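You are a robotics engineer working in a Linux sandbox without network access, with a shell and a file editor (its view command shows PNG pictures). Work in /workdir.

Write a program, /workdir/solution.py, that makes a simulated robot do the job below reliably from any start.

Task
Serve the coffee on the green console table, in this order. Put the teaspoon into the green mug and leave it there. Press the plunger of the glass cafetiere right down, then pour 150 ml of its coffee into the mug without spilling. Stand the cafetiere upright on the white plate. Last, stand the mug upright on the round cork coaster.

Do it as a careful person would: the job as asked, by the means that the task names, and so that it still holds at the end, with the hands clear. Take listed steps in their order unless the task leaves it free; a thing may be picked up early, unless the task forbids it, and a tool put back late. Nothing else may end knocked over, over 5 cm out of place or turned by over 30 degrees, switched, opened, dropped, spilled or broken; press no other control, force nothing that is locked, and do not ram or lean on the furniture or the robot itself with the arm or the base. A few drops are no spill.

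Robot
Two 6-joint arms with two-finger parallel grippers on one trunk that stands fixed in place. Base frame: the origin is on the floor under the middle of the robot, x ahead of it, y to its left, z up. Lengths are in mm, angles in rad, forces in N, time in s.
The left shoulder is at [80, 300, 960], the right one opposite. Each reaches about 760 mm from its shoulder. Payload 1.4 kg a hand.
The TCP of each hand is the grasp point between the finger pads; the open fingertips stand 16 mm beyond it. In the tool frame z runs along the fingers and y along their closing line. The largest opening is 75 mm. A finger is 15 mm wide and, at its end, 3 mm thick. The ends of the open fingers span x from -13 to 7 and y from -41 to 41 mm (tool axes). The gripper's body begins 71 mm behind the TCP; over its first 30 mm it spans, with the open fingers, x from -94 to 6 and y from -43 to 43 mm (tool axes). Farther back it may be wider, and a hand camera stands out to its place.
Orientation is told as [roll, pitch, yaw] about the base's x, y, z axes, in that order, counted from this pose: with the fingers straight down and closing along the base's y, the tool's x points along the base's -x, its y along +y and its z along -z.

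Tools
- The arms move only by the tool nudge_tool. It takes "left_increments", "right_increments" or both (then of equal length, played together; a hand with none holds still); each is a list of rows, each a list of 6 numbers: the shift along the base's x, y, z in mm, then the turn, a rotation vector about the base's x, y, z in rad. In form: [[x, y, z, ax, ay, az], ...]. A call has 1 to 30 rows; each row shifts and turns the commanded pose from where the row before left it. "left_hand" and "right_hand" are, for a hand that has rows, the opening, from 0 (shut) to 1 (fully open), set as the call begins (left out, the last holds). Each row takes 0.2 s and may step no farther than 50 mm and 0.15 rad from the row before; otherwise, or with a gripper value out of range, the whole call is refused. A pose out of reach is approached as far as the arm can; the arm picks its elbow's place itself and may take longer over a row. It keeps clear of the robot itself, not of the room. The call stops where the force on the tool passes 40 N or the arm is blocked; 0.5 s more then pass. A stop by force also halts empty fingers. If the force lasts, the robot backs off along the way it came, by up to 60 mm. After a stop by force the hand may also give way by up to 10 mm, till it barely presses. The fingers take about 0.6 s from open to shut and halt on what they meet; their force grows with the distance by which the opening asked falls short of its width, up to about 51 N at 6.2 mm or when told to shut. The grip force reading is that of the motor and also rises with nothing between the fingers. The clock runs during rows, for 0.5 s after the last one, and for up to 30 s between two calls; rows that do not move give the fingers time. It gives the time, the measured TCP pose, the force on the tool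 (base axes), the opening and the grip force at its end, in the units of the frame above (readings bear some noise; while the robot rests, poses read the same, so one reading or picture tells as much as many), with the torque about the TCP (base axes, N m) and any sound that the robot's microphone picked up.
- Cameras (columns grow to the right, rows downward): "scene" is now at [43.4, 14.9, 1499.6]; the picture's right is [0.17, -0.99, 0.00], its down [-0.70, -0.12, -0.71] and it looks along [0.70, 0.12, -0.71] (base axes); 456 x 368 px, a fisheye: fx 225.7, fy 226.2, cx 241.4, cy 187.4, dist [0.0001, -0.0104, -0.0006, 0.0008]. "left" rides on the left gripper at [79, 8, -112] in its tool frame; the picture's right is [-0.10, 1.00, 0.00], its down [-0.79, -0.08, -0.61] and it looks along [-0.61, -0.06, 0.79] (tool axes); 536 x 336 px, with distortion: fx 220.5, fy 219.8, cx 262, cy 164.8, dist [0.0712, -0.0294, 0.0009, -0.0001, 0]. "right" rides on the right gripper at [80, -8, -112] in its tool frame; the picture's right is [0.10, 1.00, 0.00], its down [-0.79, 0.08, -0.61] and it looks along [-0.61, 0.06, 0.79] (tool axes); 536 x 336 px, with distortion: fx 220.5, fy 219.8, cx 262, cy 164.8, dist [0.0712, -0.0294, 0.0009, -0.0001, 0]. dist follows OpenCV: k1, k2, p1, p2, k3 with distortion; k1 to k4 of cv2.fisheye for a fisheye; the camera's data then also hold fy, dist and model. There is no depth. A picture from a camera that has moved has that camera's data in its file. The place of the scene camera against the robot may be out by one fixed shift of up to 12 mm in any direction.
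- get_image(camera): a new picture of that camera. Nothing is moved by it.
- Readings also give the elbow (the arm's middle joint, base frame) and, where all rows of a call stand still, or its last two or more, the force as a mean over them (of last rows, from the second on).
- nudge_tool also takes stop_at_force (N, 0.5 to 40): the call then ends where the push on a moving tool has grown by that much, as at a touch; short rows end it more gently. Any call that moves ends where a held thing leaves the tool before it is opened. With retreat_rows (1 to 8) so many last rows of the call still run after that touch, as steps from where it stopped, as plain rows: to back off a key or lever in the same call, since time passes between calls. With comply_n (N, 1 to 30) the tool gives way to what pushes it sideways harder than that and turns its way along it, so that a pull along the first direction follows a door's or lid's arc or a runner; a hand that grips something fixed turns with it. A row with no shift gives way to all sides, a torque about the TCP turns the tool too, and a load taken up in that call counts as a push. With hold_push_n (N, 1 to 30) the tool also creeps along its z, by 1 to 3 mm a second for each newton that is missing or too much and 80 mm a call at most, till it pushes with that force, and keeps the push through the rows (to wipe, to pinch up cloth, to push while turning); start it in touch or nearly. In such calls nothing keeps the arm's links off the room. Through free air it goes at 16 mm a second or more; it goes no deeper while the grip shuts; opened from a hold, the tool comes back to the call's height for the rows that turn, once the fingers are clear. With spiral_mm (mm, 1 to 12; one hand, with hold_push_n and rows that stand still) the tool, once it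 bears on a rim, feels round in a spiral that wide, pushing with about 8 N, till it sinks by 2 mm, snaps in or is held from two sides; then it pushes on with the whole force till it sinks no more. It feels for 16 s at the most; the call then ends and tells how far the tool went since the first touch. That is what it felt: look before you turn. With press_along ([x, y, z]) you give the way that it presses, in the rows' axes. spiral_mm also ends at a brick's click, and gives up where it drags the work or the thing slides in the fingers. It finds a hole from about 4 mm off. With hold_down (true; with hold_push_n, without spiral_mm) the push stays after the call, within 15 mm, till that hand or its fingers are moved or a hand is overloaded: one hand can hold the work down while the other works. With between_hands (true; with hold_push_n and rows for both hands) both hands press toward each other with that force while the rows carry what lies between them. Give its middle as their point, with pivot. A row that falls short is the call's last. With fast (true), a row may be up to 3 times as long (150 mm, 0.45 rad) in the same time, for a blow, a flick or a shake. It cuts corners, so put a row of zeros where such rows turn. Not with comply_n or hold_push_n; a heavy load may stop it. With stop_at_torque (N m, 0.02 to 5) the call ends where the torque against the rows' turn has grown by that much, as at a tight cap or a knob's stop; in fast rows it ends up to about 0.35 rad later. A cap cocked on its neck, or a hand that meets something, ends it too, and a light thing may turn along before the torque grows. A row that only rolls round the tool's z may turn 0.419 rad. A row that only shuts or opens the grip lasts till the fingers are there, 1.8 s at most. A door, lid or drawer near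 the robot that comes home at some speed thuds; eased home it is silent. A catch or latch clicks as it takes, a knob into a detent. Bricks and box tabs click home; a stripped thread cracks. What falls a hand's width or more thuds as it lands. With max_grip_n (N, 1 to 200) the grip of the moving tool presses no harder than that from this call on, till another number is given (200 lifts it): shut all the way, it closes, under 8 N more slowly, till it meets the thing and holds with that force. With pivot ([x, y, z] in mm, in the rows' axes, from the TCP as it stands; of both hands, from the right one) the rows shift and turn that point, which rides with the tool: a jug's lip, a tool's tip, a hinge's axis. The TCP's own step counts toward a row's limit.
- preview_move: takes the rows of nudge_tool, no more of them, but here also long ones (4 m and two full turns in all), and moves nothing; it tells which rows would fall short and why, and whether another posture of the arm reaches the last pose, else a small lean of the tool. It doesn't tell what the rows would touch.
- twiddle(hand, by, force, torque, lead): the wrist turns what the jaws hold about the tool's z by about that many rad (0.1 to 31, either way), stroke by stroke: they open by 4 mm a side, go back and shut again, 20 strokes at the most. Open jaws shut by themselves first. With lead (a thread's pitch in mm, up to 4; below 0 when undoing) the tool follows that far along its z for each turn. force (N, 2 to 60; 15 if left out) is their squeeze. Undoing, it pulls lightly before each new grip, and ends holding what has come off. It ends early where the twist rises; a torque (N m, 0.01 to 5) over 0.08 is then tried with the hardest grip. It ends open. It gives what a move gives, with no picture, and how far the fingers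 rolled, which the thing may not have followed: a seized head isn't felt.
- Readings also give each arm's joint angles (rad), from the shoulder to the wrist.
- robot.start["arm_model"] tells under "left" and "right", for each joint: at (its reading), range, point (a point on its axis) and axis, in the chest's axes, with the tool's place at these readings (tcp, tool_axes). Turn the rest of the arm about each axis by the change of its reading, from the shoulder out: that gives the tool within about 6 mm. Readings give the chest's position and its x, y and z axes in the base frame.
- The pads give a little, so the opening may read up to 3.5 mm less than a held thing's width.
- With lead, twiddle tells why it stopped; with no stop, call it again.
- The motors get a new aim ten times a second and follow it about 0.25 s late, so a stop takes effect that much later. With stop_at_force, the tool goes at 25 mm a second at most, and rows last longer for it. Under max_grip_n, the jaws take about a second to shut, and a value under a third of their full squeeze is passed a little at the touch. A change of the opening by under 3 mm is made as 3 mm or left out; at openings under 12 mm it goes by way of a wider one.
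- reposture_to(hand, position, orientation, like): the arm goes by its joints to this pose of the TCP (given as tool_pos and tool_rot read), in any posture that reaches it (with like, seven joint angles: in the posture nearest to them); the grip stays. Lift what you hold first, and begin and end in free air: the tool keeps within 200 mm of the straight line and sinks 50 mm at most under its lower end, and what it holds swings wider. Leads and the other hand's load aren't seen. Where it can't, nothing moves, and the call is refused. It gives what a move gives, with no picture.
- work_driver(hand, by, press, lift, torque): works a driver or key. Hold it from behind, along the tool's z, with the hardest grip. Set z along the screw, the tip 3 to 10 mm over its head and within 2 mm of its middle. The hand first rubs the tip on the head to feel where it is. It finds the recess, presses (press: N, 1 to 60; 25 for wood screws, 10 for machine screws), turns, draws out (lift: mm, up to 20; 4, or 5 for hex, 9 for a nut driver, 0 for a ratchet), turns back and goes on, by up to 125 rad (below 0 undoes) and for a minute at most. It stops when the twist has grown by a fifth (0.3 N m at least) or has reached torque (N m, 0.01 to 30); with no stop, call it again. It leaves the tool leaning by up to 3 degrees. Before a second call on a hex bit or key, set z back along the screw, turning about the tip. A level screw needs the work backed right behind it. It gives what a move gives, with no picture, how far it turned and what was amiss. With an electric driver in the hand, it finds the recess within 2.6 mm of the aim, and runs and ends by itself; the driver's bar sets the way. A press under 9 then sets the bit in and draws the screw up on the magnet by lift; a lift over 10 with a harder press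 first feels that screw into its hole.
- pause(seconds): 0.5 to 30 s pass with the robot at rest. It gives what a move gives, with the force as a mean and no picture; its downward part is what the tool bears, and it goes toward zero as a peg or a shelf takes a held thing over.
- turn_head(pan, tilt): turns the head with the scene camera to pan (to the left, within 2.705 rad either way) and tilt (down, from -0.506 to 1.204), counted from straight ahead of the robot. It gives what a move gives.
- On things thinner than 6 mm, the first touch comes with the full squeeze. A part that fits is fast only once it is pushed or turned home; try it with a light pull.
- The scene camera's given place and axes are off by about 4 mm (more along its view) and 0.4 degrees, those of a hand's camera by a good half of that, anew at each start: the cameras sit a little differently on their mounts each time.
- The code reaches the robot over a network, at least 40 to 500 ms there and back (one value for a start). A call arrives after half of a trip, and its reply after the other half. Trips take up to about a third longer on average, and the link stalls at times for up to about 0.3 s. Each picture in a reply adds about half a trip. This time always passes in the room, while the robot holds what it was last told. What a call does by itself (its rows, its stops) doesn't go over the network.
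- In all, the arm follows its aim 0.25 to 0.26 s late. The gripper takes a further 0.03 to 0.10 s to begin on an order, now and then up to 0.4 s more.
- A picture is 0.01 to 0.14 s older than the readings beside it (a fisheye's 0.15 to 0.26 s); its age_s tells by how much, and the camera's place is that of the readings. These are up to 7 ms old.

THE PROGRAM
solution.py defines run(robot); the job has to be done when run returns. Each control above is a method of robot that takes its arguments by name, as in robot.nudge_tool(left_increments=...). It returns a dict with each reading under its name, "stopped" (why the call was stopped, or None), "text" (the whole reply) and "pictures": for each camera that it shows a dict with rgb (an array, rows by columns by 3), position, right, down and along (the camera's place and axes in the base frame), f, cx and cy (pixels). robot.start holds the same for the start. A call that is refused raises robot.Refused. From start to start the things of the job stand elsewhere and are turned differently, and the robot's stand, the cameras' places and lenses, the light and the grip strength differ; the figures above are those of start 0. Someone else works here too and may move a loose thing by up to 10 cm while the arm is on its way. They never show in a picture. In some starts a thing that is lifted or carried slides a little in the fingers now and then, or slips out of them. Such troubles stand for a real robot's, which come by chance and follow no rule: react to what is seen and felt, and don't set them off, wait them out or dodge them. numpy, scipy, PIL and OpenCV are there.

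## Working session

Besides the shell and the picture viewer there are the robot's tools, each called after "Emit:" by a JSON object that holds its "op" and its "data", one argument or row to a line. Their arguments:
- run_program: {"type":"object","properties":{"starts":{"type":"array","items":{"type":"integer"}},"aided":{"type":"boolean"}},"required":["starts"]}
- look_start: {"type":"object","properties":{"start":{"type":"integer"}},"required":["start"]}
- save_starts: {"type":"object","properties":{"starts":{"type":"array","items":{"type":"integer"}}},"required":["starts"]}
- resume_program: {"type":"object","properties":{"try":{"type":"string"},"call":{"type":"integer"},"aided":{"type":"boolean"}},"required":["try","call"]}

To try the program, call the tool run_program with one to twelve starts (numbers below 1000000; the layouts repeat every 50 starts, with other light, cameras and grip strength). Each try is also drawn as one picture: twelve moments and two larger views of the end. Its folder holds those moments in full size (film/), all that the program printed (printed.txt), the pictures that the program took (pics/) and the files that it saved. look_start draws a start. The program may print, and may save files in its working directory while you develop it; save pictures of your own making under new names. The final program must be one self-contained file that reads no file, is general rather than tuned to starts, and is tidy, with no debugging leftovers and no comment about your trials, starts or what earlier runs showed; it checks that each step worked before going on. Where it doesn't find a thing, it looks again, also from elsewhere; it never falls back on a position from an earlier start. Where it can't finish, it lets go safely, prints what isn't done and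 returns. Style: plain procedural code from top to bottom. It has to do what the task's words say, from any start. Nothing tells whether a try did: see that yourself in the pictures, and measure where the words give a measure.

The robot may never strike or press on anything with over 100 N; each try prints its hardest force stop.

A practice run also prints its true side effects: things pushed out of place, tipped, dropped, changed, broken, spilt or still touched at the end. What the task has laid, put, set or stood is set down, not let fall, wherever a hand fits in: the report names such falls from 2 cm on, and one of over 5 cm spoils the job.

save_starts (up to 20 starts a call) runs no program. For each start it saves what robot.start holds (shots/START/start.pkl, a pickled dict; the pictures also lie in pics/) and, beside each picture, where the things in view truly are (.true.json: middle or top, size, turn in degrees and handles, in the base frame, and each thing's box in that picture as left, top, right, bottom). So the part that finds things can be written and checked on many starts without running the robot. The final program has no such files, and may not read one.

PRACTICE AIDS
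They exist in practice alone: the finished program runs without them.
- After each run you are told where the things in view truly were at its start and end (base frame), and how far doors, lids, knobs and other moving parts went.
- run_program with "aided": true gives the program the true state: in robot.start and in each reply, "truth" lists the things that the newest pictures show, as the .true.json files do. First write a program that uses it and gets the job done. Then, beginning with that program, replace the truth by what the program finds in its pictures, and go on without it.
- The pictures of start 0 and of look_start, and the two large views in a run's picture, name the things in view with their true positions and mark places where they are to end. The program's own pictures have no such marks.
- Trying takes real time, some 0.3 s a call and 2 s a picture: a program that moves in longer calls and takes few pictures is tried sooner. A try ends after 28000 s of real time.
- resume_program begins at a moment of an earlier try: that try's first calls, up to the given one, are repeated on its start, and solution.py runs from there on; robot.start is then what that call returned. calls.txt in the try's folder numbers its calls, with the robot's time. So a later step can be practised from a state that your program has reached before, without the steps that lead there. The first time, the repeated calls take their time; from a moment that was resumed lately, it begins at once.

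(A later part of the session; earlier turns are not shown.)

```bash
cd /workdir && ls && wc -l src/*.py && cat build.sh && cat src/p1.py
```

```text
__pycache__
build.sh
common.py
cs.py
dv.py
e1.py
elib.py
err1.py
err2.py
fr.py
kin0.py
kp.py
lg.sh
lib0.py
mont.py
ov.py
pics
rp.py
runs
shots
sol_023.py
solution.py
src
src_024
srch.py
start0
t.py
t2.py
t3.py
tab.py
uw.py
v
vis0.py
vw.py
   21 src/collect.py
   84 src/dev.py
  169 src/p1.py
  374 src/p2.py
  177 src/p3.py
  290 src/p4.py
  261 src/p5.py
  227 src/p6.py
   32 src/p9.py
    3 src/x0.py
   15 src/x1.py
   31 src/x2.py
 1684 total
#!/bin/bash
# build.sh            -> final ; build.sh exp.py -> dev build with exp.py (defines TRACE, dev_run)
cd /workdir
if [ -z "$1" ]; then cat src/p[1-9].py > solution.py; else cat src/p[1-9].py "$1" src/dev.py > solution.py; fi
python -m py_compile solution.py && wc -l solution.py
"""Serve coffee: spoon into the mug, press the plunger, pour 150 ml, cafetiere onto the plate, mug onto the coaster.

Lengths are in mm and angles in rad. A pose is a pair (position, rotation matrix) in the base frame.
"""
from itertools import product
from types import SimpleNamespace

import cv2
import numpy as np
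from scipy.ndimage import map_coordinates
from scipy.spatial.transform import Rotation

DEG = np.pi / 180
EX, EY, UP = np.eye(3)
TABLE = 912.0
SIDE = {"left": 1.0, "right": -1.0}


# ---------------------------------------------------------------- geometry

def length(v):
    return np.linalg.norm(v, axis=-1)


def unit(v):
    return v / (length(v)[..., None] + 1e-9)


def ramp(x, zero, one):
    return np.clip((x - zero) / (one - zero), 0, 1)


def wrap(angle):
    return (angle + np.pi) % (2 * np.pi) - np.pi


def toward(angle):
    """Level unit vectors with these bearings."""
    return np.stack([np.cos(angle), np.sin(angle), np.zeros_like(angle)], -1)


def bearing(v):
    return np.arctan2(v[..., 1], v[..., 0])


def spin(vector):
    """Rotation matrix of a rotation vector."""
    return cv2.Rodrigues(np.asarray(vector, float))[0]


def turn_between(a, b):
    return Rotation.from_matrix(b @ a.T).as_rotvec()


def yawed(points, angle):
    """Points turned about the vertical; the angles broadcast against them."""
    c, s = np.cos(angle), np.sin(angle)
    x, y, z = np.moveaxis(points, -1, 0)
    return np.stack(np.broadcast_arrays(c * x - s * y, s * x + c * y, z), -1)


def aim(heading, pitch, roll=0.0):
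    """Tool axes for fingers that point along a bearing, pitched down from level; unrolled, the camera is below."""
    return spin(UP * heading) @ spin(EY * (np.pi / 2 + pitch)) @ spin(UP * roll)


def compose(a, b):
    return a[0] + a[1] @ b[0], a[1] @ b[1]


def inverse(a):
    return -a[0] @ a[1], a[1].T


def shifted(pose, shift):
    return pose[0] + shift, pose[1]


def between_poses(a, b, share):
    return a[0] + (b[0] - a[0]) * share, spin(turn_between(a[1], b[1]) * share) @ a[1]


def line(a, b, step=30.0, turn=0.12):
    """Poses on the straight way from a (left out) to b."""
    n = int(max(1, np.ceil(length(b[0] - a[0]) / step), np.ceil(length(turn_between(a[1], b[1])) / turn)))
    return [between_poses(a, b, share) for share in np.arange(1, n + 1) / n]


# ---------------------------------------------------------------- the arms

UPPER_ARM, FOREARM, WRIST_LINK, ELBOW_BEND = 264.0, 252.3, 74.0, 0.2401
WRIST_TO_TCP = np.array([44.0, 0.0, 166.3])
JOINT_LOW = np.array([-1.7, -1.4, 0.75, -1.5, -1.5, -2.0])
JOINT_HIGH = np.array([1.7, 1.6, 2.9, 1.5, 1.5, 2.0])
LEEWAY = np.array([0.1, 0.1, 0.35, 0.03, 0.03, 0.05])         # of the commands beyond that range
STIFFNESS = np.array([80.0, 80.0, 80.0, 10.0, 10.0, 10.0])      # N m per rad
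FRICTION = np.array([0.25, 0.45, 0.55, 0.5, 0.4, 0.35]) * DEG    # by how much a moving joint trails,
LOAD_FRICTION = 0.08                                             # and its share of what a load bends it


def shoulder(hand):
    return np.array([60.0, 300.0 * SIDE[hand], 960.0])


def skeleton(hand, q):
    """A point on each joint's axis, the axes, and the tool pose."""
    ahead, across = toward(q[0]), toward(q[0] + np.pi / 2)
    slopes = np.array([q[1], q[1] + q[2] - ELBOW_BEND, q[1] + q[2] + q[3]])
    links = np.outer(np.sin(slopes), ahead) + np.outer(np.cos(slopes), UP)
    points = shoulder(hand) + np.cumsum([0 * UP, 20 * ahead, UPPER_ARM * links[0], FOREARM * links[1],
                                         WRIST_LINK * links[2], 0 * UP], 0)
    wrist = spin(UP * q[0]) @ spin(EY * slopes[2])
    tool = wrist @ spin(EX * q[4]) @ spin(UP * q[5])
    axes = np.array([UP, across, across, across, wrist[:, 0], tool[:, 2]])
    return points, axes, (points[5] + tool @ WRIST_TO_TCP, tool)


def tool_pose(hand, q):
    return skeleton(hand, q)[2]


def joints_for(hand, pose):
    """Joint angles for a tool pose; out of reach, the elbow comes out straight, which is beyond its range."""
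    wrist = pose[0] - pose[1] @ WRIST_TO_TCP - shoulder(hand)
    swing = bearing(wrist)
    m = spin(-UP * swing) @ pose[1]
    slope = np.arctan2(m[0, 2], m[2, 2]) % (2 * np.pi)
    out = np.hypot(wrist[0], wrist[1]) - 20 - WRIST_LINK * np.sin(slope)
    up = wrist[2] - WRIST_LINK * np.cos(slope)
    bend = np.arccos(np.clip((out ** 2 + up ** 2 - UPPER_ARM ** 2 - FOREARM ** 2) / (2 * UPPER_ARM * FOREARM), -1, 1))
    lift = np.arctan2(out, up) - np.arctan2(FOREARM * np.sin(bend), UPPER_ARM + FOREARM * np.cos(bend))
    return np.array([swing, lift, bend + ELBOW_BEND, slope - lift - bend - ELBOW_BEND,
                     -np.arcsin(np.clip(m[1, 2], -1, 1)), np.arctan2(m[1, 0], m[1, 1])])


def joint_margin(q):
    return min(np.min(q - JOINT_LOW), np.min(JOINT_HIGH - q))


def read_pose(reading, hand):
    rotation = Rotation.from_euler("xyz", reading[hand + "_tool_rot"]).as_matrix() @ np.diag([-1.0, 1.0, -1.0])
    return np.array(reading[hand + "_tool_pos"], float), rotation


def sag(hand, q, weight, centre):
    """How far the command must lead each joint to bear a weight (N) at a point of the tool frame."""
    points, axes, (tcp, tool) = skeleton(hand, q)
    return weight * np.cross(axes, tcp + tool @ centre - points)[:, 2] / 1000 / STIFFNESS


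def hand_balls(gap):
    """Balls (x, y, z, radius) in the tool frame that cover the fingers, the gripper and its camera."""
    finger = [(1, 2, 11, 5), (-1, 4, -2, 8), (-5, 7, -18, 12), (-8, 12, -38, 15), (-12, 16, -56, 19),
              (-28, 7, -22, 10), (-44, 10, -42, 15), (-50, 14, -58, 18), (-78, 10, -60, 15)]
    fingers = [(x, side * (gap / 2 + y), z, r) for side in (-1, 1) for x, y, z, r in finger]
    body = [(x, y, -86, 22) for x in (-14, -44, -74) for y in (-28, 0, 28)]
    return np.array(fingers + body + [(-44, 0, -125, 34), (20, 0, -125, 14), (50, 0, -125, 12), (84, 0, -124, 19)])


def arm_balls(hand, q, gap):
    """Balls (x, y, z, radius) in the base frame that cover an arm, from the fingertips to the shoulder."""
    points, axes, (tcp, tool) = skeleton(hand, q)
    balls = hand_balls(gap)
    balls[:, :3] = tcp + balls[:, :3] @ tool.T
    slope = q[1] + q[2] + np.pi / 2
    crook = points[2] - 60 * (toward(q[0]) * np.sin(slope) + UP * np.cos(slope))
    links = [(points[4] - 60 * axes[4], points[4], 3, 40), (points[4], points[3], 3, 42),
             (points[3], crook, 7, 42), (crook, points[2], 2, 55), (points[2], points[1], 6, 45)]
    return np.vstack([balls] + [np.c_[np.linspace(a, b, n), np.full(n, r)] for a, b, n, r in links])
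```

```bash
cd /workdir && cat src/p2.py
```

```text
# ---------------------------------------------------------------- outlines of the things
# A thing's frame has its origin on the table; x points to the handle of the mug or the cafetiere, and along the
# spoon to the tip of its bowl. An outline is a table with a row for each edge point: place, tangent, the side from
# which it can be seen, distance from that place to the silhouette, the shade inside, and whether yaw leaves it alone.

GREEN, WHITE, CORK, STEEL, BLACK, DARK, WOOD, LIGHT = range(8)
KNOB_UP, KNOB_DOWN = 327.0, 209.0
BODY = {"mug": (43.0, 100.0), "pot": (47.0, 185.0)}     # radius and height of what hides other things
MUG_WALL = np.array([(40.5, 9), (42, 30), (42.3, 60), (43, 98)])
MUG_HANDLE = [(48, 86), (60, 85), (72, 78), (77, 62), (75, 45), (65, 32), (48, 28)]
POT_HANDLE = [(55, 137), (80, 138), (90, 134), (95, 122), (95, 55), (92, 45), (84, 39), (55, 30)]
SPOON_STEM = np.array([(-116, 1.5, 4.5), (-92, 2, 4.5), (-68, 6, 3.5), (-48, 11, 2.8), (-30, 13, 2.5)])


def resample(points, n):
    points = np.array(points, float)
    along = np.r_[0, np.cumsum(length(np.diff(points, axis=0)))]
    return np.stack([np.interp(np.linspace(0, along[-1], n), along, column) for column in points.T], 1)


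def upright(profile):
    """Points (x, z) of a profile as points of the plane y = 0."""
    return np.outer(profile[:, 0], EX) + np.outer(profile[:, 1], UP)


def edge(points, shade, radius=0.0, facing=0.0, is_round=False, tangent=None):
    """Outline rows for a curve that runs anticlockwise round its shade, as the viewer sees it."""
    rows = np.zeros((len(points), 12))
    rows[:, :3], rows[:, 6:9], rows[:, 9], rows[:, 10], rows[:, 11] = points, facing, radius, shade, is_round
    rows[:, 3:6] = unit(np.gradient(points, axis=0)) if tangent is None else tangent
    return rows


def tube(points, shade, radius, **kind):
    tangent = unit(np.gradient(points, axis=0))
    return np.vstack([edge(points, shade, radius, tangent=side * tangent, **kind) for side in (1, -1)])


def circle(radius, height, shade, n, outward=0.0, sense=1):
    """A level circle, seen from outside (outward 1), from across the middle (-1) or from anywhere (0)."""
    spokes = toward(np.arange(n) * 2 * np.pi / n)
    return edge(radius * spokes + height * UP, shade, facing=outward * spokes, is_round=True,
                tangent=sense * np.cross(UP, spokes))


def knob_outline(height, n=8):
    angles = np.arange(n) * 2 * np.pi / n
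    return np.vstack([edge(np.tile(height * UP, (n, 1)), BLACK, 12.0, is_round=True,
                           tangent=np.outer(np.cos(angles), UP) + np.outer(np.sin(angles), across))
                      for across in (EX, EY)])


def rim_outline(n):
    return np.vstack([circle(40.3, 99.7, GREEN, n, 1, -1), circle(40, 98, LIGHT, n, -1)])


def mug_outline():
    wall = resample(MUG_WALL, 10)
    return np.vstack([tube(wall[:, 1:] * UP, GREEN, wall[:, 0], is_round=True), circle(36.5, 1, GREEN, 16, 1),
                      rim_outline(32), tube(upright(resample(MUG_HANDLE, 12)), GREEN, 5.0)])


def pot_outline(knob):
    heights = np.outer([35, 44, 53, 62], UP)
    parts = [knob_outline(knob), circle(49, 178, STEEL, 16, -1), tube(upright(resample(POT_HANDLE, 22)), DARK, 5.7),
             tube(np.outer([168, 174, 180], UP), STEEL, 49.0, is_round=True), tube(heights, BLACK, 43.0, is_round=True)]
    for middle in np.arange(4) * np.pi / 2:         # the coffee shows between the four steel straps
        spokes = toward(middle + np.linspace(-30, 30, 5) * DEG)
        parts.append(edge(47 * spokes + 29 * UP, BLACK, facing=spokes, is_round=True))
        for side in (-1, 1):
            spoke = toward(middle + side * 37.5 * DEG)
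            parts.append(edge(48 * spoke + heights, BLACK, facing=spoke, tangent=side * UP))
    return np.vstack(parts)


def spoon_outline():
    stem = resample(SPOON_STEM, 12)
    bowl = toward(np.linspace(-145, 145, 13) * DEG) * [21, 14, 0] + 8 * UP
    end = edge(np.array([(-118, 2, 1.5), (-118, 0, 1.5), (-118, -2, 1.5)]), STEEL)
    return np.vstack([tube(upright(stem), STEEL, stem[:, 2]), edge(bowl, STEEL, is_round=True), end])


def outline(s, name):
    if name == "pot":
        return pot_outline(s.knob)
    return {"mug": mug_outline, "spoon": spoon_outline, "plate": lambda: circle(99, 19, WHITE, 40),
            "coaster": lambda: circle(50, 3, CORK, 28)}[name]()


def behind_cylinder(points, eye, radius, height):
    """Whether an upright cylinder at the origin stands between points and the eye."""
    ray = eye - points
    t = np.clip(-np.sum(points[..., :2] * ray[..., :2], -1) / np.sum(ray[..., :2] ** 2, -1), 0, 1)
    nearest = points + t[..., None] * ray
    depth = np.sqrt(np.maximum(radius ** 2 - np.sum(nearest[..., :2] ** 2, -1), 0))
    return (t > 0) & (depth > 0) & (nearest[..., 2] - depth * ray[..., 2] / length(ray[..., :2]) < height)


def silhouette(rows, eye, name):
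    """Edge points of an outline as seen from the eye (in the thing's frame), their outward normals, and which show."""
    sight = eye - rows[:, :3]
    tangent, radius = rows[:, 3:6], rows[:, 9:10]
    square = sight - tangent * np.sum(sight * tangent, -1, keepdims=True)
    near = np.clip(radius / length(square)[..., None], 0, 0.95)
    normal = unit(np.cross(tangent, sight)) * np.sqrt(1 - near ** 2) + unit(square) * near
    points = rows[:, :3] + radius * normal
    shows = np.sum(unit(sight) * rows[:, 6:9], -1) >= 0.25 * length(rows[:, 6:9])
    if name in BODY:
        sticks_out = length(rows[:, :2]) > BODY[name][0] + 4
        shows &= ~(sticks_out & behind_cylinder(points, eye, *BODY[name]))
    return points, normal, shows


# ---------------------------------------------------------------- pictures
# One Kalman filter holds what is uncertain: the joints' offsets, the cameras' mounts and the places of the things.

SLOT = {"left": slice(0, 6), "right": slice(6, 12), "left camera": slice(12, 18), "right camera": slice(18, 24),
        "scene camera": slice(24, 30), "mug": slice(30, 33), "pot": slice(33, 36), "spoon": slice(36, 39),
        "plate": slice(39, 42), "coaster": slice(42, 45)}
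THINGS = ("mug", "pot", "plate", "coaster", "spoon")
SPREAD = np.r_[[2 * DEG] * 12, ([1.5] * 3 + [0.2 * DEG] * 3) * 2, [7.0] * 3, [0.3 * DEG] * 3,
               [6.0, 6.0, 8 * DEG] * 5]
DRIFT = np.r_[[0.2 * DEG] * 12, [0.0] * 12, [0.5] * 3, [0.0] * 3, [0.4, 0.4, 0.5 * DEG] * 5]     # from picture to picture
OUTLINE_SLACK = np.array([0.9, 0.9, 0.7])       # in pixels: how far a whole outline may seem shifted or swollen
ENOUGH_SUPPORT = {"mug": 0.3, "pot": 0.17, "plate": 0.4, "coaster": 0.25, "spoon": 0.3}


def forget(s, name):
    """Make a part of the estimate as uncertain as it was at first."""
    s.cov[SLOT[name], :] = s.cov[:, SLOT[name]] = 0
    doubt(s, name, SPREAD[SLOT[name]])


def doubt(s, name, spread):
    """Add to the uncertainty of a part of the estimate."""
    s.cov = s.cov.copy()
    s.cov[SLOT[name], SLOT[name]] += np.diag(np.square(spread))


def place(s, name):
    return np.r_[s.x[SLOT[name]][:2], s.base[name]]


def yaw(s, name):
    return wrap(s.x[SLOT[name]][2])


def true_joints(s, hand):
    return joints_for(hand, read_pose(s.reading, hand)) + s.x[SLOT[hand]]


def camera_as_read(picture):
    return np.array(picture["position"], float), np.array([picture[k] for k in ("right", "down", "along")], float).T


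def camera_pose(view, x):
    mount = x[SLOT[view.name + " camera"]]
    if view.name == "scene":
        return view.mount[0] + mount[:3], spin(mount[3:]) @ view.mount[1]
    tool = tool_pose(view.name, view.joints + x[SLOT[view.name]])
    return compose(tool, (view.mount[0] + mount[:3], spin(mount[3:]) @ view.mount[1]))


def project(view, camera, points):
    """Pixels of points; those that the lens cannot show land far outside the picture."""
    x, y, z = np.moveaxis((points - camera[0]) @ camera[1], -1, 0)
    lens, k, r = view.picture, view.picture["dist"], np.hypot(x, y) + 1e-9
    angle = np.arctan2(r, z)
    if lens["model"] == "fisheye":
        scale = angle * np.polyval([k[3], k[2], k[1], k[0], 1], angle ** 2) / r
    else:
        t = np.tan(np.minimum(angle, 1.45))
        scale = t * np.polyval([k[4], k[1], k[0], 1], np.minimum(t * t, 2.4)) / r
    return np.stack([lens["cx"] + lens["f"] * x * scale, lens["cy"] + lens["fy"] * y * scale], -1)


def shade_maps(rgb):
    """How much each pixel looks like each shade, after balancing the picture on its bright grey parts."""
    image = cv2.GaussianBlur(np.float32(rgb), (0, 0), 0.7)
    pixels = image[::4, ::4].reshape(-1, 3)
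    grey = pixels[(pixels.max(1) < 1.6 * pixels.min(1)) & (pixels.max(1) < 245) & (pixels.min(1) > 70)]
    white = np.median(grey[grey[:, 1] >= np.median(grey[:, 1])], 0) if len(grey) > 200 else [162, 150, 142]
    r, g, b = np.moveaxis(image / np.float32(white), -1, 0)
    red, yellow, bright = (r - g) / (r + g + 0.07), (g - b) / (g + b + 0.07), np.maximum(r, g)
    green = ramp(yellow - red, 0.08, 0.36)
    return np.stack([green, ramp(b, 0.35, 1.2), ramp(g, 0.38, 0.58) * ramp(yellow, 0.04, 0.12) * ramp(red, 0.0, 0.06),
                     ramp(red, 0.23, 0.05) * ramp(bright, 0.1, 0.3) * (1 - green), ramp(bright, 0.7, 0.15) * (1 - green),
                     ramp(bright, 0.9, 0.3) * ramp(red, 0.25, 0.08) * (1 - green), ramp(red, 0.12, 0.19),
                     np.log(bright + 0.03)])


def robot_mask(s, view):
    """The pixels that the robot itself covers."""
    camera, mask = camera_pose(view, s.x), np.zeros(view.picture["rgb"].shape[:2], np.uint8)
    ring = toward(np.arange(10) * np.pi / 5)
    for hand in SIDE:
        gap, shapes = s.reading[hand + "_finger_gap"], []
        if hand == view.name:
            shapes.append(np.array(list(product((8, -94), (-45, 45), (-70, -100)))))
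            finger = np.array([(7, 0, 16), (7, 3, 16), (-5, 3, 16), (7, 7, -8), (7, 0, -70), (7, 12, -30),
                               (-60, 0, -40), (-60, 14, -40), (7, 12, -70)]) + gap / 2 * EY
            root = np.array([(7, 12, -30), (7, 32, -58), (7, 32, -72), (7, 0, -72), (-50, 20, -50)]) + gap / 2 * EY
            shapes += [part * [1, side, 1] for part in (finger, root) for side in (-1, 1)]
            outlines = [project(view, view.mount, shape) for shape in shapes]
        else:
            balls = arm_balls(hand, true_joints(s, hand), gap)
            outlines = []
            for ball in balls[unit(balls[:, :3] - camera[0]) @ camera[1][:, 2] > 0.3]:
                sight = unit(ball[:3] - camera[0])
                across = unit(np.cross(sight, camera[1][:, 0]))
                outlines.append(project(view, camera, ball[:3] + (ball[3] + 6) * ring @ [across, np.cross(sight, across), sight]))
        for points in outlines:
            cv2.fillConvexPoly(mask, cv2.convexHull(np.int32(np.round(points))), 1)
    return cv2.dilate(mask, np.ones((7, 7), np.uint8)) > 0


def make_view(s, name, picture):
    view = SimpleNamespace(name=name, picture=picture, mount=camera_as_read(picture), shades=shade_maps(picture["rgb"]))
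    if name != "scene":
        view.joints = joints_for(name, compose(view.mount, inverse(s.mount[name])))
        view.mount = s.mount[name]
    view.shades[:, robot_mask(s, view)] = np.nan
    return view


def sample(view, shade, pixels):
    """Shade values at pixels; NaN outside the picture and on the robot."""
    where = np.broadcast_arrays(shade, pixels[..., 1], pixels[..., 0])
    return map_coordinates(view.shades, where, order=1, cval=np.nan)


def hidden_by_others(s, name, points, eye):
    hidden = np.zeros(points.shape[:-1], bool)
    for other in BODY:
        if other != name and other in s.known:
            hidden |= behind_cylinder(points - place(s, other), eye - place(s, other), *BODY[other])
    return hidden


def contrasts(s, view, name, rows, spots):
    """For each spot (x, y, yaw) and outline row: the shade inside less that outside; NaN where it cannot be seen."""
    camera = camera_pose(view, s.x)
    origin, angle = np.c_[spots[:, :2], np.full(len(spots), s.base[name])][:, None], spots[:, 2:]
    points, normal, shows = silhouette(rows, yawed(camera[0] - origin, -angle), name)
    points, normal = origin + yawed(points, angle), yawed(normal, angle)
    step = np.clip(length(points - camera[0]) / 160, 2.5, 5.0)[..., None]
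    depth = np.where(rows[:, 9:10] > 0, np.minimum(step, rows[:, 9:10]), step)
    inside, outside = (sample(view, rows[:, 10], project(view, camera, points + d * normal)) for d in (-depth, step))
    return np.where(shows & ~hidden_by_others(s, name, points, camera[0]), inside - outside, np.nan)


def scores(s, views, name, rows, spots):
    """The evidence for a thing at each spot: edges that show count for it, edges that are missing against it."""
    parts = np.array_split(spots, 1 + len(spots) // 2000)
    return sum(np.concatenate([np.nansum(contrasts(s, view, name, rows, part) - 0.15, 1) for part in parts])
               for view in views)


def support(s, views, name, spot):
    """The mean contrast of a thing's outline at a spot; it is low as well where little of it can be seen."""
    rows = outline(s, name)
    found = np.hstack([contrasts(s, view, name, rows, spot[None]) for view in views])
    return np.nansum(found) / max(np.isfinite(found).sum(), 0.25 * len(rows))


def search(s, views, name, middle, reach):
    """The best spot (x, y, yaw) for a thing within reach (along x and y) of a place."""
    rows = outline(s, name)
    xs, ys = (middle[i] + np.arange(-reach[i], reach[i] + 1, 5.0) for i in (0, 1))
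    spots = np.array(list(product(xs, ys, [0.0])))
    spots = spots[np.argsort(-scores(s, views, name, rows[rows[:, 11] > 0][::2], spots))[:60]]
    if not rows[:, 11].all():
        spots = (spots[:, None] + np.outer(np.arange(-180, 180, 5) * DEG, UP)).reshape(-1, 3)
    best = spots[np.argmax(scores(s, views, name, rows, spots))]
    spots = best + np.array(list(product([-2.0, 0, 2], [-2.0, 0, 2], np.arange(-4, 5, 2) * DEG)))
    return spots[np.argmax(scores(s, views, name, rows, spots))]


def find_edges(view, shade, pixels, normal, reach):
    """How far along its normal each edge point finds the sharpest fall of its shade, and how sharp that is."""
    offsets = np.arange(-reach - 2, reach + 2.01, 0.5)
    profile = sample(view, shade[:, None], pixels[:, None] + offsets[:, None] * normal[:, None])
    fall, offsets = np.nan_to_num(profile[:, :-6] - profile[:, 6:]), offsets[3:-3]
    best = np.argmax((fall * (1 - 0.3 * (offsets / (reach + 1)) ** 2))[:, 1:-1], 1) + 1
    before, peak, after = (fall[np.arange(len(best)), best + i] for i in (-1, 0, 1))
    between = np.clip((after - before) / np.maximum(2 * peak - before - after, 1e-3), -1, 1)
    return offsets[best] + 0.25 * between, np.clip(peak, 0, 1)


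def expected_edges(s, view, outlines, layout, step):
    """Shades, pixels and normals of the outlines' edge points, the pixels' slopes along step, and whose they are.

    layout(step) gives the pose of the camera and the poses of the things; step counts in standard deviations.
    """
    (eye, _), poses = layout(step)
    tables = []
    for (name, rows), (origin, axes) in zip(outlines.items(), poses):
        points, normal, shows = silhouette(rows, (eye - origin) @ axes, name)
        shows &= ~hidden_by_others(s, name, origin + points @ axes.T, eye)
        tables.append(np.c_[points, points + 0.2 * normal, points + 0.2 * rows[:, 3:6], rows[:, 10]][shows])

    def pixels_at(step, first=0):
        camera, poses = layout(step)
        return project(view, camera, np.vstack([origin + table[:, first:first + 3] @ axes.T
                                                for table, (origin, axes) in zip(tables, poses)]))

    pixels = pixels_at(step)
    normal = unit(pixels_at(step, 6) - pixels)[:, ::-1] * [1, -1]
    normal *= np.sign(np.sum((pixels_at(step, 3) - pixels) * normal, 1))[:, None]
    slopes = np.stack([(pixels_at(step + 0.01 * way) - pixels) * 100 for way in np.eye(len(step))], -1)
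    owner = np.repeat(np.arange(len(tables)), [len(table) for table in tables])
    return np.vstack(tables)[:, 9], pixels, normal, slopes, owner


def rough_fit(view, shade, pixels, normal, slopes):
    """Search the ways in which the estimate moves the picture most; gives the best step, in standard deviations."""
    inside = np.isfinite(sample(view, shade, pixels))
    if inside.sum() < 10:
        return np.zeros(slopes.shape[-1])
    _, size, ways = np.linalg.svd(slopes[inside].reshape(-1, slopes.shape[-1]), full_matrices=False)
    size, ways, chance = size[:7] / np.sqrt(inside.sum()), ways[:7], np.random.default_rng(0)
    slopes, tries = slopes @ ways.T, int(np.clip(np.prod(np.maximum(size, 1)) * 8, 60, 4000))
    steps = 1.3 * chance.normal(size=(tries, 7))
    for scatter in (5.0, 3.0, 2.0, 1.0, 0.0):
        moved = pixels + np.einsum("nij,kj->kni", slopes, steps)
        contrast = sample(view, shade, moved - 2.5 * normal) - sample(view, shade, moved + 2.5 * normal)
        best = steps[np.argsort(0.3 * length(steps) ** 2 - np.nansum(contrast, 1))[:tries // 40]]
        steps = np.vstack([best] + [best + chance.normal(size=best.shape) * np.minimum(0.7, 0.6 * scatter / size)
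                                    for _ in range(24)])
    return best[0] @ ways


def fit(s, view, outlines, layout, n):
    """The step of n numbers that lays the outlines on a picture, its covariance, and the mean strength of the edges."""
    step = rough_fit(view, *expected_edges(s, view, outlines, layout, np.zeros(n))[:4])
    step = np.r_[step, np.zeros(3 * len(outlines))]
    for reach in (6, 4, 3, 2, 2):
        shade, pixels, normal, slopes, owner = expected_edges(s, view, outlines, layout, step[:n])
        miss, strength = find_edges(view, shade, pixels, normal, reach)
        slopes = np.einsum("ni,nij->nj", normal, slopes)
        miss = miss + slopes @ step[:n]
        slack = np.c_[normal, np.ones(len(normal))] * OUTLINE_SLACK
        slopes = np.hstack([slopes] + [slack * (owner == i)[:, None] for i in range(len(outlines))])
        for _ in range(5):
            weight = 0.5 * strength ** 2 / (1 + ((miss - slopes @ step) / (0.4 * reach + 0.4)) ** 2) ** 2
            information = slopes.T @ (slopes * weight[:, None]) + np.eye(len(step))
            step = np.linalg.solve(information, slopes.T @ (weight * miss))
    return step[:n], np.linalg.inv(information)[:n, :n], strength.sum() / max(len(strength), 1)


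def refine(s, view, names):
    """Update the estimate with what a picture shows of these things."""
    if not names:
        return
    drift = DRIFT.copy()
    for hand in SIDE:
        drift[SLOT[hand]] *= hand == view.name
    root = np.linalg.cholesky(s.cov + np.diag(drift ** 2 + 1e-12))

    def layout(step):
        x = s.x + root @ step
        return camera_pose(view, x), [(np.r_[x[SLOT[name]][:2], s.base[name]], spin(UP * x[SLOT[name]][2])) for name in names]

    step, cov, _ = fit(s, view, {name: outline(s, name) for name in names}, layout, len(s.x))
    s.x, s.cov = s.x + root @ step, root @ cov @ root.T


def find_part(s, view, name, rows, pose, spread):
    """The shift (of about this spread) that lays a part of a thing in this pose on a picture, and its edges' strength."""
    camera = camera_pose(view, s.x)
    step, _, strength = fit(s, view, {name: rows}, lambda step: (camera, [shifted(pose, spread * step)]), 3)
    return spread * step, strength
```

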